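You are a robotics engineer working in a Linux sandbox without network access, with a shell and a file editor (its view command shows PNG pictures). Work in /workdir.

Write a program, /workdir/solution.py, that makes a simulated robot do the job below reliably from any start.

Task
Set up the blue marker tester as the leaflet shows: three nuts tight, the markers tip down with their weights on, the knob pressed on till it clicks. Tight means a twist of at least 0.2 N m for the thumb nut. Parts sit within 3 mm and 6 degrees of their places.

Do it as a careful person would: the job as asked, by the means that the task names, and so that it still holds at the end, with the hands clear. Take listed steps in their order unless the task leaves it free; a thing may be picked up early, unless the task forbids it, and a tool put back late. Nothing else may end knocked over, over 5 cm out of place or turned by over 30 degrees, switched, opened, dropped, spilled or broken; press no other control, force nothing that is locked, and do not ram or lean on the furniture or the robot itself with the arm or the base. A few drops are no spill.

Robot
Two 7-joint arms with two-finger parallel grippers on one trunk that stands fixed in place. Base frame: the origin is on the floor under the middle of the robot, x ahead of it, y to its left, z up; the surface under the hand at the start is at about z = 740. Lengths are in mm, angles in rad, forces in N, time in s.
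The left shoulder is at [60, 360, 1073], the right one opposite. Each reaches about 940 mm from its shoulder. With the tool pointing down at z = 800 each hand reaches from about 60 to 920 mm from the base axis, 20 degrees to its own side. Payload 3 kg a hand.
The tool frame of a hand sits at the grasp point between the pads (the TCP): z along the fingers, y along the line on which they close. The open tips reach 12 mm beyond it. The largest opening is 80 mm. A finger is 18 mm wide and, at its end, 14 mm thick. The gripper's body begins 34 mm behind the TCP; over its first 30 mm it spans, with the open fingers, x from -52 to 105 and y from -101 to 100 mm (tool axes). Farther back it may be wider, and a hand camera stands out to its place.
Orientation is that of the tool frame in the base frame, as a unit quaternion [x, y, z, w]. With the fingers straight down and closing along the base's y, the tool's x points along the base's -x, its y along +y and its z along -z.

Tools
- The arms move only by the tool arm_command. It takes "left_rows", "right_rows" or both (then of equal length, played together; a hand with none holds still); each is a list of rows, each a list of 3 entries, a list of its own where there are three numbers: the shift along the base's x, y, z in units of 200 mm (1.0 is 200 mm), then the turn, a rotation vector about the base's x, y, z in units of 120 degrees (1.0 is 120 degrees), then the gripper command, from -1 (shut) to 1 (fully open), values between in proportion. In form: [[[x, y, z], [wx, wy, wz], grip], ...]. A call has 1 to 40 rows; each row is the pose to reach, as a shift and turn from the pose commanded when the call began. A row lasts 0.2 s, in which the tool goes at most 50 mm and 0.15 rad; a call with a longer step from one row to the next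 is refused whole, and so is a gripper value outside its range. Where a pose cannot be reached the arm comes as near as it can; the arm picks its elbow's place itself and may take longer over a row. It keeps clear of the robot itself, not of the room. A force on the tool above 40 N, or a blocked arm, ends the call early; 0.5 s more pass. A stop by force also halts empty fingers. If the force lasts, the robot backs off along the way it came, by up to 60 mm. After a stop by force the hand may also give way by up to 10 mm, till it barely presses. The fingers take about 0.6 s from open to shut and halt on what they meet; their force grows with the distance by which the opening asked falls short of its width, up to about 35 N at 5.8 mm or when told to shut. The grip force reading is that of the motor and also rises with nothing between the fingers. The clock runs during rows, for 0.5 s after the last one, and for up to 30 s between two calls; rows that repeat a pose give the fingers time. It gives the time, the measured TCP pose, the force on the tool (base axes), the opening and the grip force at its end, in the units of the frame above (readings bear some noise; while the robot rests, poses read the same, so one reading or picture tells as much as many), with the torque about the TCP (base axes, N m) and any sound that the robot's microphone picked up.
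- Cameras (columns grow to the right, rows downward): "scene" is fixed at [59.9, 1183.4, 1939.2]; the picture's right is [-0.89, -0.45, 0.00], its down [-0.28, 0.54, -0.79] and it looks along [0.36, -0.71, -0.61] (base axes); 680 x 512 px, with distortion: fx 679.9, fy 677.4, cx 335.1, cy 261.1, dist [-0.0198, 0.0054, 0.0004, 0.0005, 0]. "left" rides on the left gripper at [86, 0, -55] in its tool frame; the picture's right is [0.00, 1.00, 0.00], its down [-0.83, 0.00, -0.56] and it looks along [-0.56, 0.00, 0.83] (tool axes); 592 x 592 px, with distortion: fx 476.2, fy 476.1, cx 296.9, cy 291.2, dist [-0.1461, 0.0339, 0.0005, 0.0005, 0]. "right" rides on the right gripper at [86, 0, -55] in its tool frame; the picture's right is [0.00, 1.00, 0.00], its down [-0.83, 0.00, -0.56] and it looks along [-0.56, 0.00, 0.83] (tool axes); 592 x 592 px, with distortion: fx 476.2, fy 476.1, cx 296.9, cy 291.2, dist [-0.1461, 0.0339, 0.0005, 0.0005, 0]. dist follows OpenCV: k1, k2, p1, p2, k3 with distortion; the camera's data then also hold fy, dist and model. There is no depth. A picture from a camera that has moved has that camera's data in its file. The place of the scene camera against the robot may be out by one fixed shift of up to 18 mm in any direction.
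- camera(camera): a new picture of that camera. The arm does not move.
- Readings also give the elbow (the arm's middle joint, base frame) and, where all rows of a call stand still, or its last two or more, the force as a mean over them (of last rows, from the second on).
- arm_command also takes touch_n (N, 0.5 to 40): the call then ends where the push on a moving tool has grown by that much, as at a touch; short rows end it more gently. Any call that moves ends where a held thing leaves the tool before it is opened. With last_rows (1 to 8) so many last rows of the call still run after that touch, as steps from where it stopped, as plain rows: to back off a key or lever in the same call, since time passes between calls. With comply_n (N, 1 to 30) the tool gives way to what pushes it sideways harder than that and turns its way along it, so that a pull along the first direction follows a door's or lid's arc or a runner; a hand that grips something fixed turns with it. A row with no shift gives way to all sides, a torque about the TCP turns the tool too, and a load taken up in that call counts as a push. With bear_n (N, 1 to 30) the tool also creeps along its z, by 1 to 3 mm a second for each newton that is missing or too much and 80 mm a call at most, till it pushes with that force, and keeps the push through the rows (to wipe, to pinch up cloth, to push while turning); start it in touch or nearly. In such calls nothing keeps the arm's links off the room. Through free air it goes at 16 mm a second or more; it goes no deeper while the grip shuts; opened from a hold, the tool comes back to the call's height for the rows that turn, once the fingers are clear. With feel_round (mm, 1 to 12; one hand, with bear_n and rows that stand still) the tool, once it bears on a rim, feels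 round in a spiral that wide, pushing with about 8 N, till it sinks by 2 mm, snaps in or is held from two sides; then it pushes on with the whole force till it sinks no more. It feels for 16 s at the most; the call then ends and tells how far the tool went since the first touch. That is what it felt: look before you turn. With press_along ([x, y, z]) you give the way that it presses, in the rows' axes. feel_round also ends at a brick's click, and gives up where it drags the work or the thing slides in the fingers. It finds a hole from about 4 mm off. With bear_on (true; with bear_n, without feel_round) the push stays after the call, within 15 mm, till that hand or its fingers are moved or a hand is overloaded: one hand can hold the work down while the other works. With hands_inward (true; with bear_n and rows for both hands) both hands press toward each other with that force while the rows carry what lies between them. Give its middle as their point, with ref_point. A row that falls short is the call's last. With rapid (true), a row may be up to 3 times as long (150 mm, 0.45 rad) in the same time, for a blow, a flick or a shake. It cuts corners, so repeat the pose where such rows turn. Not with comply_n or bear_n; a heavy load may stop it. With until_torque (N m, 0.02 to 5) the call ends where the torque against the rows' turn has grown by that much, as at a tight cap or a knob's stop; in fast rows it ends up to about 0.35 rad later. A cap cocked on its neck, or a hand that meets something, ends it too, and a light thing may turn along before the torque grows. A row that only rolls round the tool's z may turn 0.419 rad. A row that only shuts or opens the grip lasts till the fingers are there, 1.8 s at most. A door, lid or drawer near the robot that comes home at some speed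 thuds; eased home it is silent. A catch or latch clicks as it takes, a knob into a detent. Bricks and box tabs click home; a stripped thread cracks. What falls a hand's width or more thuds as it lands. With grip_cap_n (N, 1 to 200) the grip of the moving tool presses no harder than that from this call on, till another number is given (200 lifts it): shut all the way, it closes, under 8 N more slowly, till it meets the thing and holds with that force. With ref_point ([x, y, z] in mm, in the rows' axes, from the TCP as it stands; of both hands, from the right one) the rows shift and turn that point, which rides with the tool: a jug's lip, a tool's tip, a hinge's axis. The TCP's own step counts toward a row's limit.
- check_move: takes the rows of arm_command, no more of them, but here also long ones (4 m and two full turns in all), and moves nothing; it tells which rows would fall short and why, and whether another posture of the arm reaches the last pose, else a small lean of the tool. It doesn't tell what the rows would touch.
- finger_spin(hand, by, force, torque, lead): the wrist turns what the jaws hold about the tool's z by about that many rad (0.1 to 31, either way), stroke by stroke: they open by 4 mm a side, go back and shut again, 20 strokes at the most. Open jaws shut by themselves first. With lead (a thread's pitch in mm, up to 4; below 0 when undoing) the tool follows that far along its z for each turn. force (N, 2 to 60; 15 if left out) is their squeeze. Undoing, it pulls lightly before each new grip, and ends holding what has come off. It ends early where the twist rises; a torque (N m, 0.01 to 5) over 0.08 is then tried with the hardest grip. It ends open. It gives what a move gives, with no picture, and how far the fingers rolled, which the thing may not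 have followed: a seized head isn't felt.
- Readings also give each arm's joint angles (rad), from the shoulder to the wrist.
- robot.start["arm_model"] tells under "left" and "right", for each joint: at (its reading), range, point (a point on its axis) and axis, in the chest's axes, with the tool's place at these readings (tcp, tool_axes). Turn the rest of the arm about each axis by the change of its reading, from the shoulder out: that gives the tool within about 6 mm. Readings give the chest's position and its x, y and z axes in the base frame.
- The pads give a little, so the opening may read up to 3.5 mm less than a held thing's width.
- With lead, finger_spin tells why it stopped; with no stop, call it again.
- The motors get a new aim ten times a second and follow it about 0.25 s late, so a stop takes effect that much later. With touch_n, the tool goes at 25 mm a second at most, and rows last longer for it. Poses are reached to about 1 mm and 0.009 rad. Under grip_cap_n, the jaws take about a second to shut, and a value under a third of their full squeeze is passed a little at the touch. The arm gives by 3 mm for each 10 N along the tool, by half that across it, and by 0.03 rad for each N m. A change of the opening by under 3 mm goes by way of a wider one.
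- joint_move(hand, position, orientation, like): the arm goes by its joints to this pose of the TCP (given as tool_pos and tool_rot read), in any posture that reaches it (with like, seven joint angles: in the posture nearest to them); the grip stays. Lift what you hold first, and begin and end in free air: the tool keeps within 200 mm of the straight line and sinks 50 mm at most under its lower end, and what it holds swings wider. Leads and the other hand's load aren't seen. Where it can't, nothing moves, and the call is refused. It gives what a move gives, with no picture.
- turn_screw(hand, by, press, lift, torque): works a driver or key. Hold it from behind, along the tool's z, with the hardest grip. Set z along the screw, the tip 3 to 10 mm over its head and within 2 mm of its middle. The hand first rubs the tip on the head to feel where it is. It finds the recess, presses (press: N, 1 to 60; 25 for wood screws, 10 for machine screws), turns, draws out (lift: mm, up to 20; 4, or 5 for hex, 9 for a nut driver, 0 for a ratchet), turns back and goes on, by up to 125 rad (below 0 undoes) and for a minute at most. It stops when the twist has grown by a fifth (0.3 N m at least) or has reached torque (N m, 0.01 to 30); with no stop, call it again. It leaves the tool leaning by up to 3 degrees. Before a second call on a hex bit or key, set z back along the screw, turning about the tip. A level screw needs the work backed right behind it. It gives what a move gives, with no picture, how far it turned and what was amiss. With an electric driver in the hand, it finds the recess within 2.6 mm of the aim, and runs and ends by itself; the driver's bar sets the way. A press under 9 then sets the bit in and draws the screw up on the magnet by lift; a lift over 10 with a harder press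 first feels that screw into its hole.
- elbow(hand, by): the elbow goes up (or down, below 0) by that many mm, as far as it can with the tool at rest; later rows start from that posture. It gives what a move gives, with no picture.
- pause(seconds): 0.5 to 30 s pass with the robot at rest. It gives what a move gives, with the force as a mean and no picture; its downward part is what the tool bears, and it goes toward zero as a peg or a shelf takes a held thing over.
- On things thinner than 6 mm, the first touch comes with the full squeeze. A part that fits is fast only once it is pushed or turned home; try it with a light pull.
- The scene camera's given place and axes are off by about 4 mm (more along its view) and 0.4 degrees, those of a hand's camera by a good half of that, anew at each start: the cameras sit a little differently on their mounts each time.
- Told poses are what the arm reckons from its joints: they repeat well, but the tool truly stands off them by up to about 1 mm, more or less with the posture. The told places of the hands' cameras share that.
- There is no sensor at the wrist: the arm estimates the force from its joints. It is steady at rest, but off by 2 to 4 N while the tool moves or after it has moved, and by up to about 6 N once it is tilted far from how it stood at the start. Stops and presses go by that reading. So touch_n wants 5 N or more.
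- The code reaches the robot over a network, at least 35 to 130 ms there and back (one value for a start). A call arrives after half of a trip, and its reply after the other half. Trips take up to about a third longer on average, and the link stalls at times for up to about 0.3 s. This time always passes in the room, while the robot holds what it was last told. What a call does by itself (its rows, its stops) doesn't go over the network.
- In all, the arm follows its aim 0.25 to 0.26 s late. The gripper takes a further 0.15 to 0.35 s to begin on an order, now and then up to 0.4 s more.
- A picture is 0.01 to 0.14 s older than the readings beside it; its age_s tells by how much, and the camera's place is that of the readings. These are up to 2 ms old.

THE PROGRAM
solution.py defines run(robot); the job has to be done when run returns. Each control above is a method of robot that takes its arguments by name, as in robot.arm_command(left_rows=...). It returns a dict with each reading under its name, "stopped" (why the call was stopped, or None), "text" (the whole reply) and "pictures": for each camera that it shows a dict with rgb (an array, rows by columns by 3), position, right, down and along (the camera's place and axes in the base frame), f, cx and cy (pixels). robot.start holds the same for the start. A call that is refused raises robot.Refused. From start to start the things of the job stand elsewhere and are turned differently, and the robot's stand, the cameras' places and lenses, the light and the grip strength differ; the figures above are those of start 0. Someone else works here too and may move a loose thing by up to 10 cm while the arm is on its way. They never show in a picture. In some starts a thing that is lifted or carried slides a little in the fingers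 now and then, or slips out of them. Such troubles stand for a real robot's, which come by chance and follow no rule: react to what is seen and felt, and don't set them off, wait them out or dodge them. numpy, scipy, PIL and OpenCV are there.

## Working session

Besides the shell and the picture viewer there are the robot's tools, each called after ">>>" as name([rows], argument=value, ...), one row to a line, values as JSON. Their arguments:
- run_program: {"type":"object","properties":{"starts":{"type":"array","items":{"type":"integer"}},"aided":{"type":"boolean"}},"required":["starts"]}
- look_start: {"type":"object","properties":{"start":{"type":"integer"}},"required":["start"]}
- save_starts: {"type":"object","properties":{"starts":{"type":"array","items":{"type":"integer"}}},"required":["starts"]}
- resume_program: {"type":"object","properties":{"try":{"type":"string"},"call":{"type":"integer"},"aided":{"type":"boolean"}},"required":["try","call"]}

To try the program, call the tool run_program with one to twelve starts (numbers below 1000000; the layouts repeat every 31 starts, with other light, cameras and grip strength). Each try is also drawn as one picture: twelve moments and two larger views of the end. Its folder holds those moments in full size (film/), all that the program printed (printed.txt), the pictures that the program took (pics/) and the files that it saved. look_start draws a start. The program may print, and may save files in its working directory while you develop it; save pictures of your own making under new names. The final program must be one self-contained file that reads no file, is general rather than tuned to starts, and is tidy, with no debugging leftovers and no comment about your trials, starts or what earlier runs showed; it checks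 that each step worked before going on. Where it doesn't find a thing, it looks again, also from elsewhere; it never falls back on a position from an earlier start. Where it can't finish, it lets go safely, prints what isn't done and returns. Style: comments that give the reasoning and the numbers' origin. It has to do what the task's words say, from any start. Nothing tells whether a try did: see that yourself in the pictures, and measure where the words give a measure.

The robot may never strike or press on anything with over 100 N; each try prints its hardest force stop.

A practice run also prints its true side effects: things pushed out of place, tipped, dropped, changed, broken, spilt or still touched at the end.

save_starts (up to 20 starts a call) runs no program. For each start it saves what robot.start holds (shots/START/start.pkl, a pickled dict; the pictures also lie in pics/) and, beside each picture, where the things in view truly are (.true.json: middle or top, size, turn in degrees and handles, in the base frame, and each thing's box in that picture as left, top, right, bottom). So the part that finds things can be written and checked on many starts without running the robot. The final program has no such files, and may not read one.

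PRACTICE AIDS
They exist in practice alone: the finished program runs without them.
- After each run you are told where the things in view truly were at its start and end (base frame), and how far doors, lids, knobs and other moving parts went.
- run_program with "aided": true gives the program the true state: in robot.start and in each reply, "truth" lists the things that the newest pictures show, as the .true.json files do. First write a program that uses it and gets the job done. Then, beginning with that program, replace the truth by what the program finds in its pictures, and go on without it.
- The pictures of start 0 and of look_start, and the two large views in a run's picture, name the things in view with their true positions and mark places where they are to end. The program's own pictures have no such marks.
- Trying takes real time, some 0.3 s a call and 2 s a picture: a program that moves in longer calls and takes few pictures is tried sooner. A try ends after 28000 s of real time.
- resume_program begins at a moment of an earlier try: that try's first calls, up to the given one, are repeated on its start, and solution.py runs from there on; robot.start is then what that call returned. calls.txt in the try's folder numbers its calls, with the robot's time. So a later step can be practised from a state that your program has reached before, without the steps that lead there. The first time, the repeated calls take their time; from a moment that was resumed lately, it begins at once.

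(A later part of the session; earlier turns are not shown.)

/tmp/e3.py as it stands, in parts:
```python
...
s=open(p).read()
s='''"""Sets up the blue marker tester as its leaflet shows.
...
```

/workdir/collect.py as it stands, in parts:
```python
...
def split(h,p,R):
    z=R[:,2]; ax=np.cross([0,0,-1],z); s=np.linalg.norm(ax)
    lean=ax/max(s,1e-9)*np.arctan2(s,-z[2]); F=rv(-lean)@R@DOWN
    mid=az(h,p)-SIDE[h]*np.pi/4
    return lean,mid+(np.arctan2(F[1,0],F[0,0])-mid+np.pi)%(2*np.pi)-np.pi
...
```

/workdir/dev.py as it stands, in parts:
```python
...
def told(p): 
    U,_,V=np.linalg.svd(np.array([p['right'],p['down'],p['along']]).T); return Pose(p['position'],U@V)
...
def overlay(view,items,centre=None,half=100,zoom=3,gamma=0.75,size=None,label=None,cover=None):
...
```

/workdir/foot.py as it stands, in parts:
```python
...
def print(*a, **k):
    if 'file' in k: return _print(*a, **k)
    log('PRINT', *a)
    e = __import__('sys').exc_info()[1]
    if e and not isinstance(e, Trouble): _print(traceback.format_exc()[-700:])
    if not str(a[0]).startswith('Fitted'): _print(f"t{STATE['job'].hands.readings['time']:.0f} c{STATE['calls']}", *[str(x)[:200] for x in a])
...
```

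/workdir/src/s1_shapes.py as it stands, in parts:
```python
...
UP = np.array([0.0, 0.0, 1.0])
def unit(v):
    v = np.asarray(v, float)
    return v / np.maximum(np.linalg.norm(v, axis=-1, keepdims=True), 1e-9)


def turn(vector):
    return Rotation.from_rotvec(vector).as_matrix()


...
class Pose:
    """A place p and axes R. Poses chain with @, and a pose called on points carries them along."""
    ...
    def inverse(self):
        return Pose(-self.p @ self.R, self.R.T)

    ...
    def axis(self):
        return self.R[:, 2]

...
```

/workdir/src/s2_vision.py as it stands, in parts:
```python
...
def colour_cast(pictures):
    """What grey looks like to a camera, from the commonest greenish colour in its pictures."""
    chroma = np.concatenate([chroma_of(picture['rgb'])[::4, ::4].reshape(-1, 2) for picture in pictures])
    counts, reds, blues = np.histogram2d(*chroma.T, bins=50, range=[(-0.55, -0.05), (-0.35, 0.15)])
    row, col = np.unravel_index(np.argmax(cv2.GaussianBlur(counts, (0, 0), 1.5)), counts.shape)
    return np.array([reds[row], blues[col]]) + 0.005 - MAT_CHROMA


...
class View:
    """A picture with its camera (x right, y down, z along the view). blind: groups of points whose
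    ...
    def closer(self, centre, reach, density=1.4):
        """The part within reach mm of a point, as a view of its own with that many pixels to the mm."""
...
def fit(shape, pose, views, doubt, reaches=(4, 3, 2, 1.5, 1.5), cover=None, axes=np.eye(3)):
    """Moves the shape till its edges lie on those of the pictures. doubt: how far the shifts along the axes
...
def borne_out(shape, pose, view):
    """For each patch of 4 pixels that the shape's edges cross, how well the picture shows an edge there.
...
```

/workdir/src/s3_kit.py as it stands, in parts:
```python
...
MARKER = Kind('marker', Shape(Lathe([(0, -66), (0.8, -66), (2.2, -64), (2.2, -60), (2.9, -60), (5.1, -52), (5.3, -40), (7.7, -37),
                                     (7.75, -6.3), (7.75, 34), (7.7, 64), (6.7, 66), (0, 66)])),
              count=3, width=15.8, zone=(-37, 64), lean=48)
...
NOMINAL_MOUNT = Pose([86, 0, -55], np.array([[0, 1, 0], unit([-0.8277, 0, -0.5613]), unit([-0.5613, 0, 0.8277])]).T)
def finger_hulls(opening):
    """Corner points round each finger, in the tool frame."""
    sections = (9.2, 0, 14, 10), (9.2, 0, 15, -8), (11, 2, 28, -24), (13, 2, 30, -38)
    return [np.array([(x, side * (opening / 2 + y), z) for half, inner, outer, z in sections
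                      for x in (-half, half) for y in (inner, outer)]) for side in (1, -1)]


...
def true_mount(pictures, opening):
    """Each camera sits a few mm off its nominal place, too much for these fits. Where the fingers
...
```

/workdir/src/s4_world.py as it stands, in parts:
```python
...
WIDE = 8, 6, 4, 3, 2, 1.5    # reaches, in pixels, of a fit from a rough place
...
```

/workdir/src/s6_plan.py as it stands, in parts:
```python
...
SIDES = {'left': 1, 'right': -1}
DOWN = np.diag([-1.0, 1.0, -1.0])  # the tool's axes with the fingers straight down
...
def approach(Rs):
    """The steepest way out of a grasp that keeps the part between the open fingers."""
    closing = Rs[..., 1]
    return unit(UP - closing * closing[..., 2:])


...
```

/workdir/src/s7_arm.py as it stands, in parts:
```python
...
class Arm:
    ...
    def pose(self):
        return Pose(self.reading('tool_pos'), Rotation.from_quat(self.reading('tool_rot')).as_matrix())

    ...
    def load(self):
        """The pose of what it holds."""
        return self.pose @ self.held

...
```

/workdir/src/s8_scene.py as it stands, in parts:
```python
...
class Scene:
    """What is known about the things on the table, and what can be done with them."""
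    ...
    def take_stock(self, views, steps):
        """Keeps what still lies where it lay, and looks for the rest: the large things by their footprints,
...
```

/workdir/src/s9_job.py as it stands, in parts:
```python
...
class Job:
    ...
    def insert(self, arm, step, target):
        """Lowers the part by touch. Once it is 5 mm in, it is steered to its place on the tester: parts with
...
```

View /tmp/g.png

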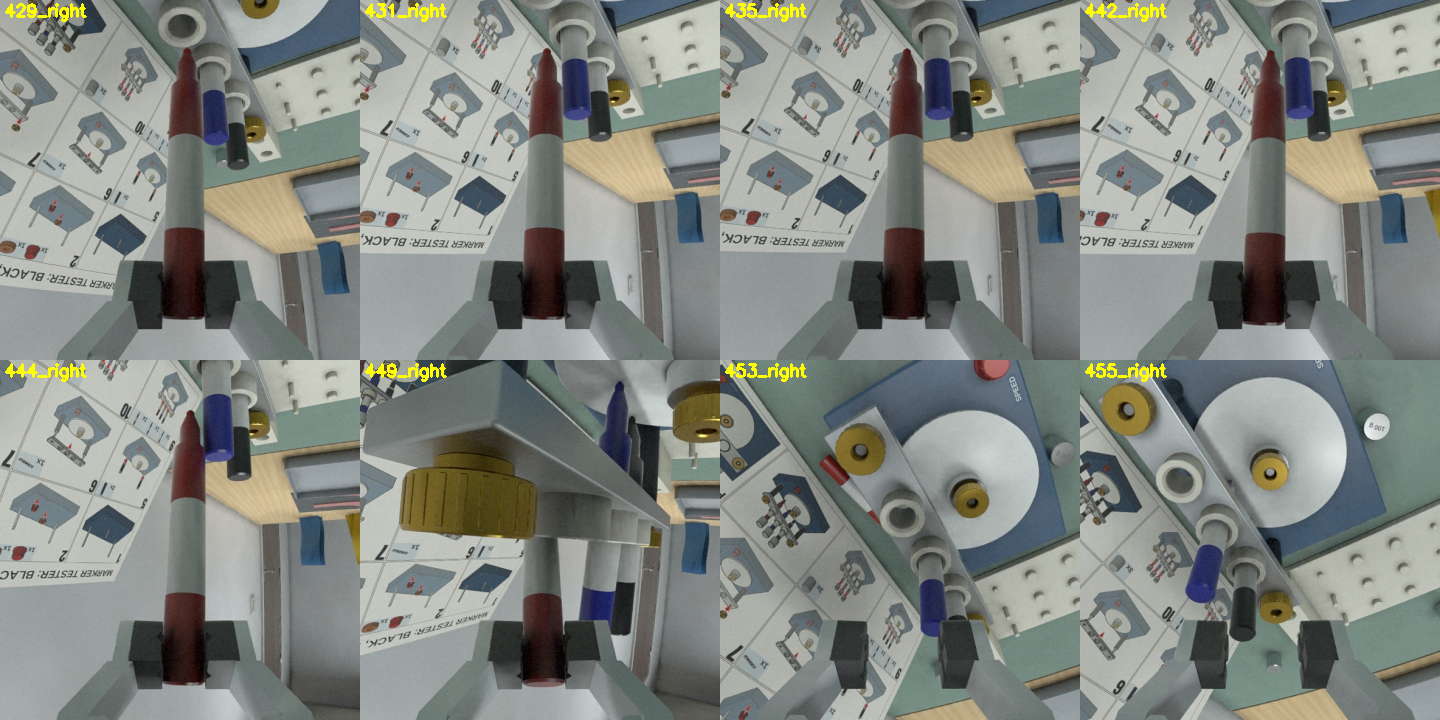

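```bash
cd /workdir; export OMP_NUM_THREADS=1; cat >> dev.py <<'EOF'
import json,os
class Final:
    """Pictures of a run without the footer."""
    def __init__(s,run):
        s.dir=f'/workdir/runs/{run}/pics/'; s.names=sorted(os.path.basename(f)[:-4] for f in glob.glob(s.dir+'*.png'))
        s.names=[n for n in s.names if not n.endswith('scene') and not n.startswith('000')]
        s.cams={}
        for h in SIDES:
            P=[s.pic(n) for n in s.names if n.endswith(h)][:6]
            s.cams[h]=true_mount(P[:3],80)[0],colour_cast(P)
    def pic(s,n):
        d=json.load(open(s.dir+n+'.json')); d['rgb']=cv2.imread(s.dir+n+'.png')[:,:,::-1].copy(); return d
    def name(s,k): return next(n for n in s.names if int(n[:3])==k)
    def tool(s,k): return told(s.pic(s.name(k)))@NOMINAL_MOUNT.inverse()
    def view(s,k,width=80,*blind):
        n=s.name(k); m,c=s.cams[n[4:]]; t=s.tool(k)
        return View(s.pic(n),t@m,c,[*map(t,finger_hulls(width)),*blind])
    def between(s,a,b): return [int(n[:3]) for n in s.names if a<=int(n[:3])<=b]
EOF
cat > /tmp/m1.py <<'EOF'
import sys; sys.path.insert(0,'/workdir')
from dev import *
F=Final('048_start306'); print(F.names[:14]); print(F.cams['right'][0].p)
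print(F.between(380,430))
ims=[]
for k in (429,431,442,444):
    tool=F.tool(k); v0=F.view(k,15)
    print(k,'tool',tool.p,'lean',180-tool.tilt)
    res=[]
    for pitch in range(-35,36,5):
        R=turn([0,np.radians(pitch),0])@DOWN
        best=None
        for h in (46,50,54,58,62):
          for a in (-6,-3,0,3,6):
            held=Pose([a,0,h],R).inverse(); load=tool@held
            if not res and not best: view=v0.closer(load.p,MARKER.size+40,2.5)
            across=tool.R[:,1]; axes=np.array([unit(np.cross(across,UP)),across,approach(tool.R)]).T
            p=fit(MARKER.shape,load,[view],[1.5,0.15,2,0.4,0.05,0.4],WIDE,axes=axes)[0]
            b=borne_out(MARKER.shape,p,view)
            if not best or b.sum()>best[0]: best=(b.sum(),len(b),(p.inverse()@tool).p,p)
        res.append((pitch,*best)); 
    print(' '.join(f'{r[0]}:{r[1]:.0f}/{r[2]}{np.round(r[3][[0,2]]).astype(int)}' for r in res))
    r=max(res,key=lambda r:r[1]); print('best',r[0],r[4].p,r[4].tilt)
    ims.append(overlay(v0,[(MARKER.shape,r[4])],size=592)[:,200:400])
cv2.imwrite('/tmp/g.png',np.hstack(ims)[:,:,::-1])
EOF
time python /tmp/m1.py; grep -n "def tip_in_view" -A16 src/s6_plan.py
```

```text
['005_left', '006_right', '009_left', '010_right', '012_left', '013_right', '015_left', '017_right', '020_left', '021_right', '023_left', '024_right', '029_right', '038_right']
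[ 85.47  -0.94 -53.92]
[380, 384, 386, 390, 394, 401, 405, 407, 409, 411, 413, 415, 419, 422, 429]
429 tool [ 787.28 -186.72 1017.79] lean 31.02097986303292
-35:47/148[-6 58] -30:42/140[ 3 58] -25:36/142[ 6 60] -20:26/142[ 0 61] -15:30/130[-6 62] -10:35/120[-6 63] -5:36/117[-5 63] 0:32/109[ 0 62] 5:26/102[ 3 61] 10:24/96[ 6 58] 15:17/89[ 6 58] 20:14/82[ 7 59] 25:12/68[ 0 46] 30:11/74[-6 54] 35:11/63[ 1 63]
best -35 [ 788.23 -184.84  959.4 ] 3.9792213503295972
431 tool [ 786.84 -187.48 1016.85] lean 41.64577703296359
-35:44/148[-1 61] -30:39/143[ 4 56] -25:32/144[ 3 60] -20:26/139[ 1 57] -15:23/111[-8 47] -10:33/120[-6 63] -5:39/120[-5 63] 0:34/110[-2 63] 5:28/104[ 3 62] 10:24/94[ 4 59] 15:20/89[ 6 58] 20:16/85[ 7 62] 25:13/68[ 0 46] 30:12/68[-4 50] 35:10/67[ 2 62]
best -35 [ 790.26 -180.62  956.67] 6.669280792623168
442 tool [ 791.52 -187.57 1016.98] lean 41.557652978366406
-35:31/145[ 7 54] -30:28/144[ 6 59] -25:27/139[ 6 58] -20:23/138[ 6 58] -15:24/130[ 6 58] -10:18/124[ 7 51] -5:23/119[-6 62] 0:29/110[-5 63] 5:30/101[-3 63] 10:28/96[-2 63] 15:21/92[-2 63] 20:17/82[ 4 62] 25:14/77[ 6 62] 30:13/70[ 3 58] 35:10/64[ 0 50]
best -35 [ 790.63 -187.85  962.42] 6.5881007541096945
444 tool [ 788.61 -187.66 1015.19] lean 50.09567305817521
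-35:30/150[ 6 58] -30:31/145[ 6 59] -25:23/138[-2 56] -20:24/136[ 0 59] -15:24/130[ 6 58] -10:18/122[ 7 51] -5:21/118[-6 62] 0:30/109[-5 63] 5:30/105[-5 63] 10:27/94[ 0 62] 15:22/85[ 5 57] 20:17/79[ 7 54] 25:14/77[ 7 58] 30:12/69[ 3 58] 35:9/63[ 4 54]
best -30 [ 794.78 -174.82  957.83] 20.09883712530102
311:def tip_in_view(goal, rise):
312-    """For plan_move: a marker is to be fitted at the goal. The camera sees its tip only from across the bar."""
313-    def rests(grasp):
314-        for price, ps, Rs, _ in seated_at(MARKER, goal, rise)(grasp):
315-            eyes = goal.inverse()(ps + Rs @ NOMINAL_MOUNT.p) - MARKER.bottom * UP
316-            # The bar's edge is 18 mm beside the tip and 54 mm over it; the nose needs 4 mm more.
317-            clear = np.abs(eyes[:, 0]) > 22 / 54 * eyes[:, 2]
318-            yield from ((price + extra, ps[these], Rs[these], rise) for extra, these in ((0, clear), (4, ~clear)) if these.any())
319-    return rests
320-
321-
322-def at_rest(kind, pose):
323-    """How a part that is let go in this pose comes to rest on the table."""
324-    axis = unit(pose.axis * ([1, 1, 0] if 45 < pose.tilt < 135 else UP))
325-    height = TABLE + (underside(kind, axis) if kind.turned else -kind.bottom)
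326-    return Pose(pose.p, swing(pose.axis, axis) @ pose.R).at_height(height)
327-
real	0m26.662s
user	0m25.774s
sys	0m0.335s
```

View /tmp/g.png

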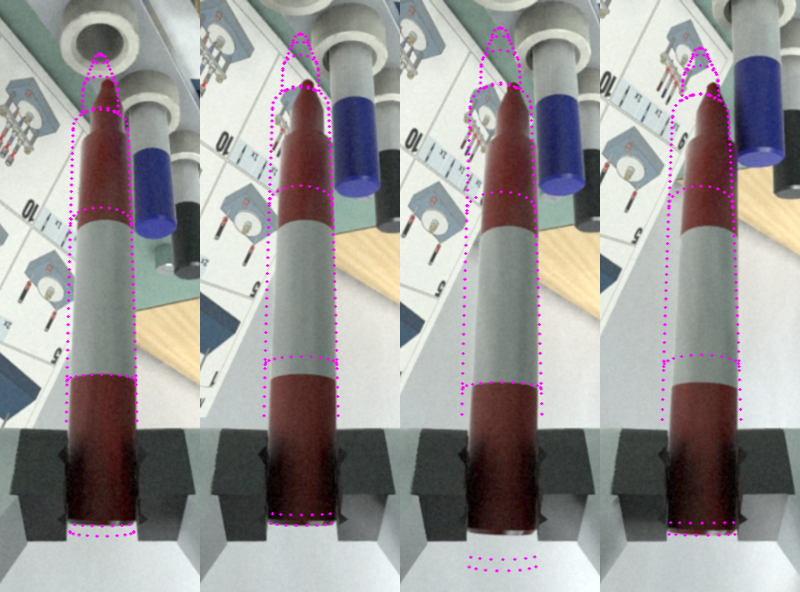

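```bash
cd /workdir; export OMP_NUM_THREADS=1; cat > /tmp/m2.py <<'EOF'
import sys; sys.path.insert(0,'/workdir')
from dev import *
F=Final('048_start306')
ims=[]
for k in (380,384,401,405,429,431,442,444):
    tool=F.tool(k); v0=F.view(k,15)
    res=[]
    for pitch in (-47,-42,-37,-31,-25,-20,-10,0,10,20,31,42):
        R=turn([0,np.radians(pitch),0])@DOWN
        for h in (48,54,60):
            held=Pose([0,0,h],R).inverse(); load=tool@held
            view=v0.closer(load.p,MARKER.size+20,2.5)
            across=tool.R[:,1]; axes=np.array([unit(np.cross(across,UP)),across,approach(tool.R)]).T
            p=fit(MARKER.shape,load,[view],[3,1,3,2,3,2],(20,14,*WIDE),axes=axes)[0]
            b=borne_out(MARKER.shape,p,view)
            res.append((b.sum(),len(b),p))
    r=max(res,key=lambda r:r[0]); g=r[2].inverse()@tool; h=tool.inverse()@r[2]
    print(k,'lean %.1f'%(180-tool.tilt),'score %.0f/%d'%r[:2],'centre in tool',h.p,'axis',h.axis,'pitch %.1f skew %.2f'%(np.degrees(np.arctan2(h.axis[0],-h.axis[2])),np.degrees(h.axis[1])),'tcp in part',g.p,'tilt %.1f'%r[2].tilt)
    ims.append(overlay(v0,[(MARKER.shape,r[2])],size=592)[:,215:385])
cv2.imwrite('/tmp/g.png',np.hstack(ims)[:,:,::-1])
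EOF
time python /tmp/m2.py
```

```text
380 lean 25.0 score 100/139 centre in tool [19.52  0.14 43.75] axis [-0.43 -0.   -0.9 ] pitch -25.4 skew -0.18 tcp in part [-1.15  0.01 47.89] tilt 0.6
384 lean 25.4 score 60/138 centre in tool [19.59  0.07 43.73] axis [-0.43 -0.   -0.9 ] pitch -25.5 skew -0.07 tcp in part [-1.17 -0.01 47.91] tilt 0.4
401 lean 20.2 score 105/144 centre in tool [19.51  0.38 55.73] axis [-0.35 -0.   -0.94] pitch -20.6 skew -0.28 tcp in part [-1.37 -0.09 59.03] tilt 0.8
405 lean 20.5 score 62/143 centre in tool [19.62  0.34 55.7 ] axis [-0.35 -0.   -0.94] pitch -20.7 skew -0.23 tcp in part [-1.36 -0.09 59.05] tilt 0.4
429 lean 31.0 score 93/148 centre in tool [23.35  1.26 54.66] axis [-0.51 -0.02 -0.86] pitch -30.5 skew -1.28 tcp in part [-7.58  0.05 58.96] tilt 1.5
431 lean 41.6 score 102/146 centre in tool [22.47  1.3  56.23] axis [-0.52 -0.02 -0.85] pitch -31.5 skew -1.21 tcp in part [-10.26  -0.04  59.7 ] tilt 10.2
442 lean 41.6 score 104/151 centre in tool [21.64  2.17 54.6 ] axis [-0.53 -0.04 -0.85] pitch -31.7 skew -2.06 tcp in part [-10.28  -0.08  57.86] tilt 10.2
444 lean 50.1 score 114/152 centre in tool [21.52  2.16 54.7 ] axis [-0.53 -0.04 -0.85] pitch -31.9 skew -2.04 tcp in part [-10.63  -0.1   57.85] tilt 18.3
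real	0m14.159s
user	0m13.724s
sys	0m0.424s
```

View /tmp/g.png

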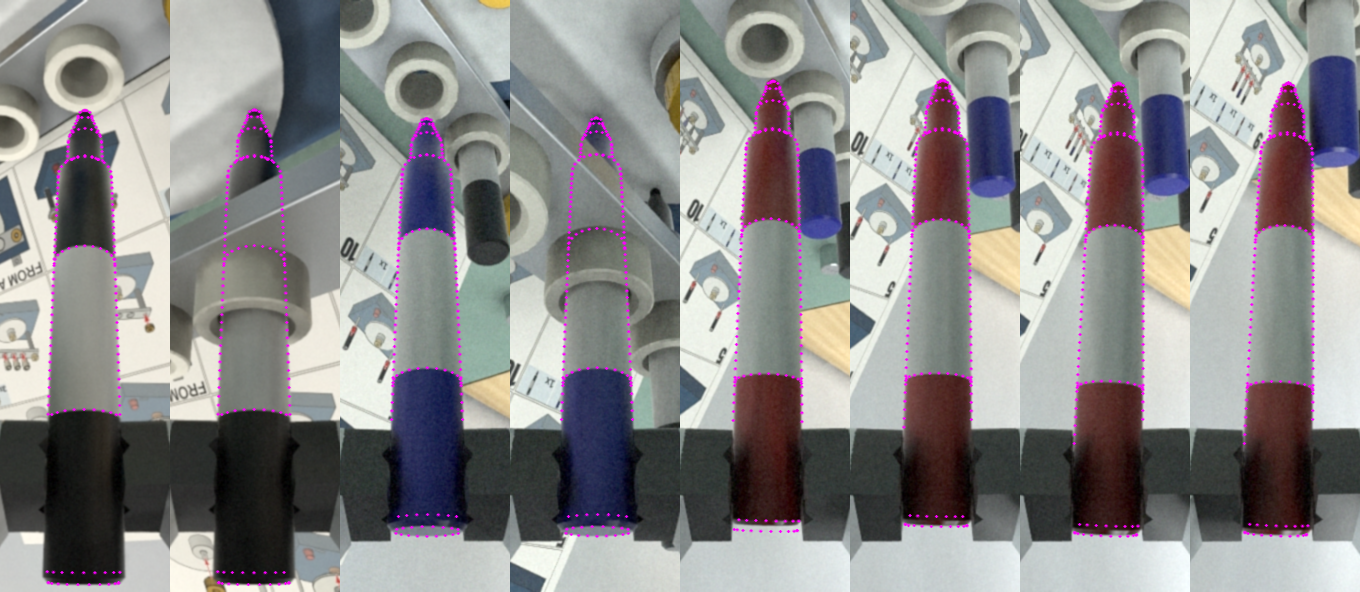

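```bash
cd /workdir; sed -n 250,310p src/s6_plan.py; sed -n 328,389p src/s6_plan.py; sed -n 410,495p src/s6_plan.py
```

```text
    them has both fingers at the same height."""
    above = np.degrees(np.arctan2(pose.R[2, 1], pose.R[2, 0])) if kind.turned and 4 < pose.tilt < 176 else 0
    return yaws_about(pose, above + np.arange(0, 360, 7.5 if kind.turned else 180), tool)


def ends_of(thing):
    """The poses that a thing can be taken to have: one that is alike at both ends has two."""
    poses = [thing.pose] + [thing.pose @ Pose(R=DOWN)] * thing.kind.two_ended
    return [pose for pose in poses if not thing.kind.two_ended or pose.tilt < 115]


@dataclass
class Plan:
    price: float
    picking: float  # the pick's share of the price
    side: str
    grasp: Grasp
    pick: Pose
    opening: float
    place: Pose

    @property
    def source(self):
        return self.pick @ self.grasp.tool.inverse()

    @property
    def target(self):
        return self.place @ self.grasp.tool.inverse()


def plan_move(room, thing, rests, sides=SIDES):
    """The best way to take a thing and set it down, or None. rests gives, for a grasp, groups of tool poses
    in which it may be set down, each with a price and the height from which it has to come."""
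    kind, best, options = thing.kind, None, []
    for grasp, side, part in itertools.product(grasps(kind), sides, ends_of(thing)):
        ps, Rs = round_about(kind, part, grasp.tool)
        if Rs[:, 2, 2].min() > -0.55 or (side, grasp.pitch) in thing.barred:
            continue
        picks = ps, Rs, posture_prices(side, ps, Rs, 60)
        for extra, ps, Rs, rise in rests(grasp) if np.isfinite(picks[2].min()) else ():
            places = ps, Rs, posture_prices(side, ps, Rs, rise)
            options.append((grasp.price + extra + picks[2].min() + places[2].min(), extra, side, grasp, picks, places))
    for least, extra, side, grasp, picks, places in sorted(options, key=lambda option: option[0]):
        bound = best.price - 0.2 if best else 99
        if least >= bound:
            break
        bound -= grasp.price + extra
        picking, pick, opening = room.cheapest(side, *picks, kind.width, kind.width + np.array([14, 7]), bound - places[2].min())
        if pick:
            placing, place, _ = room.cheapest(side, *places, kind.width, [kind.width + RELEASE], bound - picking)
            if place:
                best = Plan(grasp.price + extra + picking + placing, picking, side, grasp, pick, opening, place)
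    return best


def seated_at(kind, goal, rise):
    """For plan_move: the part is to be fitted at the goal. A bar that is held far from its middle droops too much for that."""
    return lambda grasp: [((grasp.pitch / 30) ** 2, *round_about(kind, goal, grasp.tool), rise)] * bool(
        abs(grasp.pitch) <= kind.lean and abs(grasp.tool.p[1]) < 30)



def can_be_raised(room, kind, spot, headings, sides):
    """Whether a part that lies at the spot with these headings can be taken to stand it up. For that the
    hand leans halfway toward the part's top, with the camera on its upper side."""
    grasp = next(grasp for grasp in grasps(kind) if grasp.pitch == -47 and grasp.tool.p[0])
    ps, Rs = yaws_about(Pose([*spot, TABLE + kind.width / 2]), headings, Pose(R=turn([0, np.pi / 2, 0])) @ grasp.tool)
    return np.any([(posture_prices(side, ps, Rs, 60) < 6) & (room.sinking(
        side, ps, Rs, kind.width, kind.width + 14, every=3)[:, 2] <= 0) for side in sides], axis=0)


def on_table(room, thing, spots, goal):
    """For plan_move: the part is to stand at one of the spots. One that lies or is upside down may need
    stages for that, and a marker can only lie. Let go within 15 degrees of a rest, a short part rocks into it."""
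    kind = thing.kind
    now = min(pose.tilt for pose in ends_of(thing))
    stages = [(90, 0)] if kind is MARKER else [(0, 0), (90, 20), (180, 40)][:1 + (now > 45) + (now > 135)]
    places = []
    for (attitude, extra), (price, spot, yaws) in itertools.product(stages, spots):
        stays = attitude > 0 and abs(attitude - now) < 45
        price += extra + 10 * thing.moves * stays
        if attitude == 90:
            ready = can_be_raised(room, kind, spot, yaws, SIDES if kind in SMALL_KINDS else [nearer_side(goal)])
            places += [(90, price, spot, yaws[ready]), (90, price + 12 + 12 * stays, spot, yaws[~ready])]
        else:
            places.append((attitude, price, spot, yaws))

    def rests(grasp):
        sign = 1 if grasp.pitch > 0 else -1
        for attitude, price, spot, yaws in places:
            off = abs(grasp.pitch) - attitude
            for slant, drop in itertools.product((0, 8, 15)[:3 if abs(off) > 30 and kind in SMALL_KINDS else 1], (0, 3)):
                if len(yaws) and abs(off) - slant < 56 and (drop == 0 or abs(grasp.pitch) > 30):
                    R = turn([0, -sign * np.radians(attitude + np.sign(off) * slant), 0])
                    height = TABLE + drop + (underside(kind, R[:, 2]) if kind.turned else -kind.bottom)
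                    yield (price + (off / 30) ** 2 + slant / 4 + drop,
                           *yaws_about(Pose([*spot, height]), yaws + 180 * (sign > 0), Pose(R=R) @ grasp.tool), 40)
    return rests


def free_spots(relief, kind, near, goal):
    """Bare places for a part, with a price and the yaws at which it fits there: the best one that both hands
    reach, and the best one for the hand that is nearer to the goal. What the hand must pass over is kept away."""
    clear, tall = relief.clearance(TABLE + 1), relief.clearance(TABLE + 39)
    cells = CELLS[::4, ::4].reshape(-1, 2)
    distances = np.array([np.linalg.norm(cells - shoulder(side)[:2], axis=-1) for side in SIDES])
    nearer = list(SIDES).index(nearer_side(goal))
    long = kind in (BAR, MARKER)
    found = []
    for price, distance in (0, distances.max(0)), (1, distances[nearer]):
        able = cells[(distance < 740) & (distances.min(0) > 400) & (cells[:, 0] > 430)]
        choices = []
        for yaw in (0, 45, 90, 135) if long else (0,):
            along = about_z(yaw)[:2, int(kind is BAR)] * long
            spine = able[:, None] + np.linspace(-1, 1, 15)[:, None] * along * (kind.size - kind.width / 2)
            gap = clear[cell_of(spine)].min(1) - (kind.width / 2 if long else kind.size)
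            worth = np.minimum(gap, 38) + 0.2 * np.minimum(tall[cell_of(able)], 130) - 0.02 * np.linalg.norm(able - near[:2], axis=1)
            i = np.argmax(worth - 99 * (gap < 6))
            choices.append((price + (64 - worth[i]) / 10 + 99 * (gap[i] < 6), able[i], np.arange(yaw, 360, 180 if long else 15)))
        found += sorted(choices, key=lambda choice: choice[0])[:2]
    return found


# ---------------------------------------------------------------- raking

class Rake:
    """A marker in the hand reaches 110 mm beyond the fingers, into gaps and over the rack. It hooks a part
    by its hole or pushes it from behind. held: the marker's pose in the tool frame."""
    BACKLASH = 2.5  # mm that the marker goes before it meets the part

    def __init__(self, relief, side, held, thing):
        self.side, self.room, self.start = side, Room(relief), thing.pose.p[:2]
        kind, floor = thing.kind, thing.skin(4)[:, 2].min()
        hooks = kind in (RING, NUT, BUSH) and not 25 < thing.pose.tilt < 155
        # The marker's nose is 5.3 mm in radius. A pushed part veers off, so it is looked at after 30 mm.
        self.behind = 0 if hooks else kind.width / 2 + 5.3 + self.BACKLASH
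        # A pillar that lies can be pushed only along or across its axis.
        self.spine = thing.pose.axis[:2] * (kind.top - kind.width / 2) * thing.rolls
        heading = np.degrees(np.arctan2(self.spine[1], self.spine[0]))
        self.ways = np.array([about_z(heading + angle)[:2, 0] for angle in range(0, 360, 90 if thing.rolls else 15)])
        self.lengths = (14, 40, 80) if hooks else (12, 20, 30)
        self.height = floor + (7 if hooks and kind is NUT else 3.5)
        gaps = relief.clearance(floor + 2) - kind.width / 2
        self.gaps = np.min([gaps[cell_of(CELLS + share * self.spine)] for share in (-1, -0.5, 0, 0.5, 1)], axis=0)
        near = np.min([np.linalg.norm(CELLS - shoulder(side)[:2], axis=-1) for side in SIDES], axis=0)
        open_ground = (self.gaps > 17) & (relief.clearance(TABLE + 39) > 60) & (near < 780)
        self.distances = cv2.distanceTransform((~open_ground).astype(np.uint8), cv2.DIST_L2, 5) * CELL
        self.arrived = open_ground[cell_of(self.start)]
        slants = np.repeat([0, 12, 24], 24)
        markers = [Pose(R=about_z(15 * i) @ turn([0, np.radians(slant), 0])) for i, slant in enumerate(slants)]
        tools = [marker @ Pose(-MARKER.bottom * UP) @ held.inverse() for marker in markers]
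        self.overhangs = np.array([marker.axis[:2] for marker in markers]) * (thing.skin(4)[:, 2].max() - self.height)
        self.ps, self.Rs = np.array([tool.p for tool in tools]), np.array([tool.R for tool in tools])
        self.extras, self.load = slants * (0.25 if hooks else 0.7), held(MARKER.shape.skin(4))
        self.prices = functools.cache(self.prices_at)

    def prices_at(self, x, y):
        """What speaks against each way of holding the marker with its tip here."""
        ps = self.ps + [x, y, self.height]
        prices = self.extras + posture_prices(self.side, ps, self.Rs, 40)
        able = np.isfinite(prices)
        if able.any():
            sinking = self.room.sinking(self.side, ps[able], self.Rs[able], MARKER.width, MARKER.width, self.load, every=3)
            prices[able] += Room.PRICES[(sinking <= 0).sum(1)]
        return prices

    def tips(self, start, end):
        way = unit(np.subtract(end, start))
        behind = self.behind + abs(way @ self.spine)
        return start - way * behind, end - way * (behind - self.BACKLASH)

    def plan(self):
        """Searches for the cheapest strokes that take the part to open ground. Gives the tool poses at the
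        ends of the first one and the part's place after it, or None."""
        steps = np.arange(2, self.lengths[-1] + 1, 2)
        queue, done = [(0, 0, (tuple(self.start),), None)], set()
        while queue and len(done) < 1500:
            _, spent, places, first = heapq.heappop(queue)
            here = np.array(places[-1])
            if tuple(here // 4) in done:
                continue
            if len(places) > 1:
                tips = self.tips(places[-2], here)
                prices = np.max([self.prices(*np.round(tip / 2) * 2) for tip in np.linspace(*tips, 3)], axis=0)
                # A marker that leans far over the part would come down on top of it.
                prices[self.overhangs @ unit(here - places[-2]) > 7] = np.inf
                i = np.argmin(prices)
                if np.isinf(prices[i]):
                    continue
                spent += prices[i] / 5
                first = first or (*(Pose(self.ps[i] + [*tip, self.height], self.Rs[i]) for tip in tips), here)
                if not self.distances[cell_of(here)]:
                    return first
            done.add(tuple(here // 4))
            paths = here + self.ways[:, None] * steps[:, None]
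            gaps = self.gaps[cell_of(paths)]
            # The map errs on the safe side, so a part may graze a wall, at a price. One that lies against or
            # on something must move away from it.
            free = np.minimum.accumulate(gaps >= np.minimum(self.gaps[cell_of(here)] - 1 + 0.4 * steps, -5), axis=1)
            rubbing = np.cumsum(np.clip(4 - gaps, 0, 6) / 40 + np.clip(-1.5 - gaps, 0, 3.5) / 4, axis=1)
            for way, length in itertools.product(range(len(self.ways)), self.lengths):
                if free[way, (k := length // 2 - 1)]:
                    price = spent + 3 + length / 50 + rubbing[way, k]
                    guess = 6 * self.distances[cell_of(paths[way, k])] / self.lengths[-1]
                    heapq.heappush(queue, (price + guess, price, (*places, tuple(paths[way, k])), first))
        return None
```

```bash
cd /workdir; python - <<'EOF'
import glob,re
n=0;no=0
for f in glob.glob('runs/04[56]_start*/log.txt'):
    L=open(f).read().split('\n'); step=''
    for i,l in enumerate(L):
        if 'STEP' in l: step=l.split('STEP')[1]
        if 'short:' in l and 'marker' in step and L[i-1].startswith('      .'):
            n+=1
            if 'stopped' not in L[i-1]: no+=1; print(f[5:18],step,l[:70],L[i-1][6:110])
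print(n,no)
EOF
ls runs/048_start299/pics | grep png | tail -n +40 | head -100 | sed 's/.png//; s/ight//; s/eft//' | tr '\n' ' '
```

```text
045_start246/  the black marker [ 864.0 c373] short: False [0.4 0.1 0.5] (0.0s) . 864.0 c373 l n3 {'touch_n': 8} p[793.6, -99.6, 909.4] F[-1.2, 0.9, 6.6] T[-0.03, 0.16, 0.09] w14.9 g37
045_start246/  the red marker [ 932.5 c414] short: False [-0.   0.2 -0.9] (0.0s) . 932.5 c414 r n3 {'touch_n': 8} p[790.0, -183.6, 919.9] F[2.6, 1.2, 4.7] T[0.14, 0.42, 0.29] w14.6 g37 
045_start230/  the blue marker [1234.3 c533] short: False [ 0.7 -0.4 -0.1] (0.0s) . 1234.3 c533 r n3 {'touch_n': 8} p[741.8, -140.9, 899.4] F[0.0, 1.0, 5.9] T[-0.26, 0.19, 0.0] w14.9 g24
045_start230/  the red marker [1265.5 c552] short: False [ 0.7  0.1 -1.3] (0.0s) . 1265.5 c552 r n3 {'touch_n': 8} p[740.8, -182.6, 925.7] F[-0.8, 1.2, 5.0] T[-0.1, 0.04, -0.05] w14.6 g
046_start265/  the black marker [1175.0 c494] short: False [ 0.1 -0.4 -0.1] (0.0s) . 1175.0 c494 r n3 {'touch_n': 8} p[741.9, -100.9, 902.8] F[-1.9, 0.2, 4.4] T[-0.06, 0.17, -0.01] w15.1 
046_start265/  the red marker [1244.9 c540] short: False [ 0.6  0.  -0.3] (0.0s) . 1244.9 c540 r n3 {'touch_n': 8} p[742.5, -180.6, 909.2] F[-0.4, -1.0, 4.9] T[0.13, 0.19, -0.1] w14.8 g
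046_start274/  the black marker [ 910.5 c385] short: False [ 0.7 -0.2 -0.2] (0.0s) . 910.5 c385 l n3 {'touch_n': 8} p[742.8, -51.2, 902.5] F[1.2, 0.0, 4.9] T[-0.09, 0.26, -0.19] w14.8 g30
046_start274/  the blue marker [ 943.2 c403] short: False [ 0.7  0.1 -0.1] (0.0s) . 943.2 c403 r n3 {'touch_n': 8} p[742.0, -89.2, 905.6] F[-0.5, -0.5, 6.2] T[0.04, 0.47, 0.03] w14.8 g31
046_start274/  the red marker [1044.9 c462] short: False [ 0.4 -0.3  0.3] (0.0s) . 1044.9 c462 l n3 {'touch_n': 8} p[741.7, -131.1, 903.9] F[0.5, 0.7, 3.6] T[-0.45, 0.27, -0.07] w14.8 g
045_start224/  the black marker [ 894.1 c379] short: False [ 0.4 -0.5  0.1] (0.0s) . 894.1 c379 l n3 {'touch_n': 8} p[741.7, -49.7, 902.8] F[0.7, -0.3, 3.3] T[0.17, 0.27, 0.16] w14.8 g35 
045_start224/  the red marker [ 966.2 c419] short: False [0.2 0.5 0. ] (0.0s) . 966.2 c419 l n3 {'touch_n': 8} p[740.9, -128.1, 903.7] F[1.0, 0.4, 4.7] T[0.21, 0.3, 0.02] w14.8 g35 e
045_start233/  the black marker [ 961.2 c414] short: False [-0.1  0.3 -0. ] (0.0s) . 961.2 c414 r n3 {'touch_n': 8} p[742.0, -149.5, 898.1] F[-1.9, 0.1, 9.9] T[-0.27, 0.32, 0.14] w14.6 g4
046_start259/  the black marker [ 904.3 c388] short: False [ 0.   0.1 -0.1] (0.0s) . 904.3 c388 r n3 {'touch_n': 8} p[742.2, -150.3, 898.0] F[-1.7, -0.8, 5.1] T[-0.1, 0.17, 0.14] w14.8 g3
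046_start259/  the blue marker [ 935.1 c407] short: False [0.2 0.2 0.3] (0.0s) . 935.1 c407 r n3 {'touch_n': 8} p[742.7, -190.2, 897.5] F[0.1, -1.5, 4.8] T[0.08, 0.19, 0.17] w14.8 g38
046_start259/  the red marker [ 965.4 c426] short: False [ 1.  -0.2  0.6] (0.0s) . 965.4 c426 r n3 {'touch_n': 8} p[742.9, -230.8, 900.1] F[-0.9, -1.0, 5.2] T[-0.08, 0.28, 0.06] w14.8 g
045_start242/  the blue marker [1236.8 c555] short: False [ 0.4 -0.4  0.2] (0.0s) . 1236.8 c555 r n3 {'touch_n': 8} p[792.3, -240.4, 898.3] F[-1.8, -1.1, 4.8] T[0.17, 0.11, 0.21] w14.8 g
045_start221/  the black marker [1015.0 c418] short: False [ 0.4 -0.9  0. ] (0.0s) . 1015.0 c418 l n3 {'touch_n': 8} p[741.9, 50.7, 897.3] F[-0.7, 0.1, 7.6] T[-0.06, 0.4, 0.11] w15.0 g28 
045_start239/  the black marker [1312.5 c519] short: False [ 0.5  0.5 -0.4] (0.0s) . 1312.5 c519 l n3 {'touch_n': 8} p[792.1, -48.6, 899.4] F[4.4, -2.8, 8.2] T[0.58, 0.57, 0.04] w15.0 g22
045_start239/  the red marker [1397.3 c569] short: False [-0.2 -0.4 -0. ] (0.0s) . 1397.3 c569 l n3 {'touch_n': 8} p[791.9, -130.4, 918.0] F[3.2, -3.1, 5.1] T[0.19, 0.41, -0.1] w15.0 g2
046_start263/  the red marker [1411.3 c624] short: False [ 0.2  0.1 -0.4] (0.0s) . 1411.3 c624 l n3 {'touch_n': 8} p[742.3, -29.7, 898.0] F[0.8, 0.2, 4.1] T[0.12, 0.21, -0.09] w14.9 g21
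046_start260/  the black marker [1119.2 c460] short: False [ 0.4 -0.3  0.4] (0.0s) . 1119.2 c460 l n3 {'touch_n': 8} p[792.5, -0.8, 899.6] F[-1.9, 1.4, 7.0] T[-0.14, 0.12, 0.0] w14.7 g30 
046_start260/  the blue marker [1153.7 c481] short: False [0.8 0.3 0.3] (0.0s) . 1153.7 c481 l n3 {'touch_n': 8} p[792.7, -39.8, 903.7] F[-1.0, 2.5, 6.2] T[-0.16, 0.11, 0.04] w14.9 g3
046_start260/  the red marker [1191.4 c504] short: False [-0.3  0.3  0.2] (0.0s) . 1191.4 c504 l n3 {'touch_n': 8} p[792.0, -79.6, 909.2] F[-1.3, 3.2, 7.0] T[-0.33, 0.2, -0.01] w14.7 g2
046_start267/  the black marker [1339.5 c585] short: False [0.2 0.1 0.1] (0.0s) . 1339.5 c585 l n3 {'touch_n': 8} p[792.5, -98.7, 909.3] F[-1.4, 2.0, 6.8] T[0.06, 0.12, -0.11] w14.8 g4
046_start269/  the black marker [1063.2 c464] short: False [ 0.5  0.1 -0.2] (0.0s) . 1063.2 c464 r n3 {'touch_n': 8} p[742.4, -149.7, 898.9] F[-0.2, -1.4, 6.7] T[-0.23, 0.3, -0.13] w14.9 
046_start269/  the blue marker [1093.8 c483] short: False [0.5 0.1 0.3] (0.0s) . 1093.8 c483 r n3 {'touch_n': 8} p[742.4, -189.8, 898.9] F[0.0, -0.5, 7.1] T[0.02, 0.21, 0.09] w14.9 g2
046_start251/  the blue marker [ 977.4 c405] short: False [-0.3  1.3 -0.1] (0.0s) . 977.4 c405 r n3 {'touch_n': 8} p[742.0, -88.3, 908.5] F[-0.9, 0.3, 4.9] T[-0.04, -0.09, 0.09] w15.1 g2
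046_start256/  the red marker [1212.4 c530] short: False [-0.5 -0.1 -1.3] (0.0s) . 1212.4 c530 l n3 {'touch_n': 8} p[740.0, -128.7, 920.1] F[-0.9, 0.3, 4.5] T[-0.07, -0.11, 0.01] w14.8 
045_start217/  the black marker [ 897.1 c350] short: False [ 0.4  0.2 -0.2] (0.0s) . 897.1 c350 l n3 {'touch_n': 8} p[792.5, -49.9, 899.8] F[0.1, 0.5, 5.4] T[0.08, 0.27, 0.36] w14.8 g29 e
045_start217/  the red marker [ 974.9 c396] short: False [0.6 0.2 0. ] (0.0s) . 974.9 c396 l n3 {'touch_n': 8} p[791.7, -129.2, 917.5] F[-2.7, -0.9, 4.5] T[0.16, -0.28, 0.36] w14.8 g
045_start226/  the black marker [ 850.3 c363] short: False [ 0.6  0.2 -0.2] (0.0s) . 850.3 c363 l n3 {'touch_n': 8} p[743.5, -49.6, 898.7] F[-2.0, 0.2, 5.9] T[0.21, 0.0, -0.05] w14.7 g34 
045_start226/  the blue marker [ 886.4 c383] short: False [ 0.5  0.4 -0.1] (0.0s) . 886.4 c383 r n3 {'touch_n': 8} p[743.3, -89.5, 904.1] F[0.1, -0.8, 7.4] T[-0.12, 0.42, 0.22] w14.7 g34
045_start226/  the red marker [ 921.0 c401] short: False [ 0.3 -0.3 -0.1] (0.0s) . 921.0 c401 l n3 {'touch_n': 8} p[742.8, -130.3, 904.2] F[-2.2, 1.0, 5.8] T[0.0, 0.06, -0.13] w14.7 g34
046_start250/  the black marker [ 765.9 c340] short: False [ 0.  -0.6 -0.9] (0.0s) . 765.9 c340 r n3 {'touch_n': 8} p[742.5, -200.8, 913.7] F[-1.7, -0.6, 5.7] T[-0.07, 0.16, 0.23] w15.0 g
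046_start250/  the blue marker [ 795.9 c361] short: False [ 0.6 -0.1 -0. ] (0.0s) . 795.9 c361 r n3 {'touch_n': 8} p[742.9, -240.2, 898.5] F[-0.8, -0.6, 7.4] T[-0.03, 0.26, 0.18] w15.0 g
046_start258/  the black marker [ 875.4 c361] short: False [ 0.5 -0.3  0. ] (0.0s) . 875.4 c361 l n3 {'touch_n': 8} p[792.8, -99.8, 909.3] F[1.6, 1.0, 6.3] T[-0.06, 0.13, -0.2] w14.9 g27 
046_start258/  the blue marker [ 911.8 c379] short: False [ 0.4 -0.3 -0.6] (0.0s) . 911.8 c379 r n3 {'touch_n': 8} p[792.1, -141.1, 909.1] F[0.1, -0.7, 4.1] T[-0.04, 0.15, 0.21] w14.9 g2
046_start258/  the red marker [ 941.8 c396] short: False [ 0.1 -0.1 -0.1] (0.0s) . 941.8 c396 r n3 {'touch_n': 8} p[792.4, -179.9, 916.8] F[0.6, 1.1, 6.3] T[-0.06, 0.05, 0.23] w14.9 g27
66 38
201_l 202_r 204_l 205_r 207_l 208_r 210_l 211_r 213_l 214_r 219_l 220_r 222_l 223_r 225_l 226_r 228_l 229_r 232_l 233_r 235_l 236_r 242_l 243_r 245_l 246_r 248_l 249_r 251_l 252_r 255_l 256_r 258_l 259_r 264_l 265_r 267_l 268_r 270_l 271_r 273_l 274_r 276_l 277_r 279_l 280_r 285_l 292_l 300_l 303_l 304_r 306_l 307_r 309_l 310_r 312_l 313_r 316_l 317_r 319_l 320_r 325_l 326_r 328_l 329_r 331_l 332_r 334_l 335_r 337_l 338_r 340_l 341_r 347_l 348_r 350_l 351_r 353_l 354_r 356_l 357_r 359_l 360_r 362_l 363_r 368_l 369_r 371_l 372_r 374_l 375_r 377_l 378_r 380_l 381_r 383_l 384_r 390_l 391_r 393_l 
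```

```bash
cd /workdir; export OMP_NUM_THREADS=1; grep -n "kind.width\|grips(\|\.grasp\b" src/s[6-9]*.py | cut -c1-190; cat > /tmp/s299.py <<'EOF'
import sys; sys.path.insert(0,'/workdir')
from dev import *
run=sys.argv[1]; F=Final(run)
sc=Scene(); ks=[int(n[:3]) for n in F.names]
sc.take_stock([F.view(k) for h in SIDES for k in ks[:12] if F.name(k).endswith(h)],[])
pickle.dump(([(t.kind.name,t.pose.p,t.pose.R,t.colour,t.lodged,t.fitted) for t in sc.things],sc.ground),open(f'/tmp/{run}.pkl','wb'))
for t in sc.things: print(t.colour,t.kind.name,t.pose.p,round(t.pose.tilt))
print(ks[-30:])
EOF
(python /tmp/s299.py 048_start306 > /tmp/o306.txt &) ; python /tmp/s299.py 048_start299; sleep 3; cat /tmp/o306.txt
```

```text
src/s6_plan.py:229:        asides = (0, np.sign(pitch) * (aside + 0.2 - kind.width / 2))[:1 + (28 < abs(pitch) < 150)]
src/s6_plan.py:237:                                       fingers(kind.width + 2, kind.width + 14).holds(inside - 1.5 * UP).any()):
src/s6_plan.py:273:        return self.pick @ self.grasp.tool.inverse()
src/s6_plan.py:277:        return self.place @ self.grasp.tool.inverse()
src/s6_plan.py:297:        picking, pick, opening = room.cheapest(side, *picks, kind.width, kind.width + np.array([14, 7]), bound - places[2].min())
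src/s6_plan.py:299:            placing, place, _ = room.cheapest(side, *places, kind.width, [kind.width + RELEASE], bound - picking)
src/s6_plan.py:333:    ps, Rs = yaws_about(Pose([*spot, TABLE + kind.width / 2]), headings, Pose(R=turn([0, np.pi / 2, 0])) @ grasp.tool)
src/s6_plan.py:335:        side, ps, Rs, kind.width, kind.width + 14, every=3)[:, 2] <= 0) for side in sides], axis=0)
src/s6_plan.py:381:            spine = able[:, None] + np.linspace(-1, 1, 15)[:, None] * along * (kind.size - kind.width / 2)
src/s6_plan.py:382:            gap = clear[cell_of(spine)].min(1) - (kind.width / 2 if long else kind.size)
src/s6_plan.py:422:        self.behind = 0 if hooks else kind.width / 2 + 5.3 + self.BACKLASH
src/s6_plan.py:424:        self.spine = thing.pose.axis[:2] * (kind.top - kind.width / 2) * thing.rolls
src/s6_plan.py:429:        gaps = relief.clearance(floor + 2) - kind.width / 2
src/s7_arm.py:60:        self.grasp, self.source = None, None  # how it took that thing, and from where
src/s7_arm.py:103:        if self.thing and ('left the tool' in (stop or '') or not self.grips(self.thing.kind)):
src/s7_arm.py:110:    def grips(self, kind):
src/s7_arm.py:112:        return kind.width - 4.5 < self.width < kind.width + 3
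src/s8_scene.py:264:        for extra, ps, Rs, rise in self.rests(room, arm.thing)(arm.grasp) if kind is not MARKER or best.tilt > 20 else ():
src/s8_scene.py:266:                                            kind.width, [kind.width + RELEASE], bound)
src/s8_scene.py:267:            best = place @ arm.grasp.tool.inverse() if place else best
src/s8_scene.py:302:            if plan and Rake(self.relief(thing, marker), side, plan.grasp.tool.inverse(), thing).plan():
src/s9_job.py:179:        if not same or room.sinking(arm.side, pick.p[None], pick.R[None], kind.width, plan.opening)[0, 0] > 0.5:
src/s9_job.py:181:        barred, thing.barred = thing.barred, (*thing.barred, (plan.side, plan.grasp.pitch))
src/s9_job.py:186:        if not arm.grips(kind):
src/s9_job.py:189:        arm.thing, arm.grasp, arm.source, thing.barred = thing, plan.grasp, moved @ plan.source, barred
src/s9_job.py:190:        arm.held = Pose(arm.pose.inverse()(seen.p) * [1, 0, 1], plan.grasp.tool.R.T)
src/s9_job.py:197:        if arm.land(self.scene.room(thing), arm.carrying(target), beyond=3) > 12 + abs(arm.grasp.tool.p[1]) / 3:
src/s9_job.py:394:        if not arm.grips(NUT):
 tester [ 748.4  -139.31  780.  ] 0
 board [718.    70.31 750.  ] 0
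 disc [ 684.9  -372.74  750.  ] 0
 bar [ 608.46 -139.46  745.  ] 0
 pillar [768.16 115.97 785.  ] 0
 pillar [768.13  70.11 785.  ] 0
red marker [816.57 115.99 820.  ] 1
black marker [818.05  68.66 820.  ] 1
blue marker [818.21  22.86 820.  ] 1
 bush [764.64 245.42 755.  ] 0
 bush [ 524.53 -227.92  755.  ] 0
 nut [703.37 202.02 747.5 ] 0
 nut [606.43 179.   747.5 ] 0
 knob [521.42 -86.4  749.  ] 0
 nut [785.31 166.52 747.5 ] 0
 bush [ 504.07 -153.58  755.  ] 0
 ring [625.96 -34.96 753.1 ] 41
 weight [ 595.55 -193.4   764.89] 1
 weight [507.19 107.63 754.  ] 0
 weight [ 561.12 -130.01  753.  ] 90
[485, 486, 488, 489, 491, 492, 497, 498, 500, 501, 503, 504, 506, 507, 509, 510, 512, 513, 518, 519, 521, 522, 525, 526, 528, 529, 531, 532, 534, 535]
 tester [ 748.76 -140.4   780.  ] 0
 board [715.6  82.6 750. ] 0
 disc [ 596.25 -364.8   750.  ] 0
 bar [ 595.67 -115.24  745.  ] 0
 pillar [764.52 129.67 785.  ] 0
 pillar [765.47  83.82 785.  ] 0
black marker [815.51  83.24 820.  ] 1
blue marker [817.05  37.22 820.  ] 1
red marker [812.91 130.67 820.  ] 1
 bush [ 473.47 -146.72  755.  ] 0
 bush [ 634.71 -212.2   755.  ] 0
 bush [537.52  31.23 755.  ] 0
 nut [505.61 -60.21 747.5 ] 0
 nut [ 500.2 -208.7  747.5] 0
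 ring [487.9  119.75 745.  ] 0
 nut [814.53 221.2  747.5 ] 0
 knob [ 725.52 -297.66  749.  ] 0
 weight [622.75 205.57 754.  ] 0
 weight [ 650.71 -115.13  754.  ] 0
 weight [907.98 184.32 754.  ] 0
[739, 740, 742, 743, 745, 746, 748, 749, 751, 752, 754, 755, 759, 761, 763, 766, 767, 769, 770, 772, 773, 775, 776, 778, 779, 781, 782, 785, 787, 789]
```

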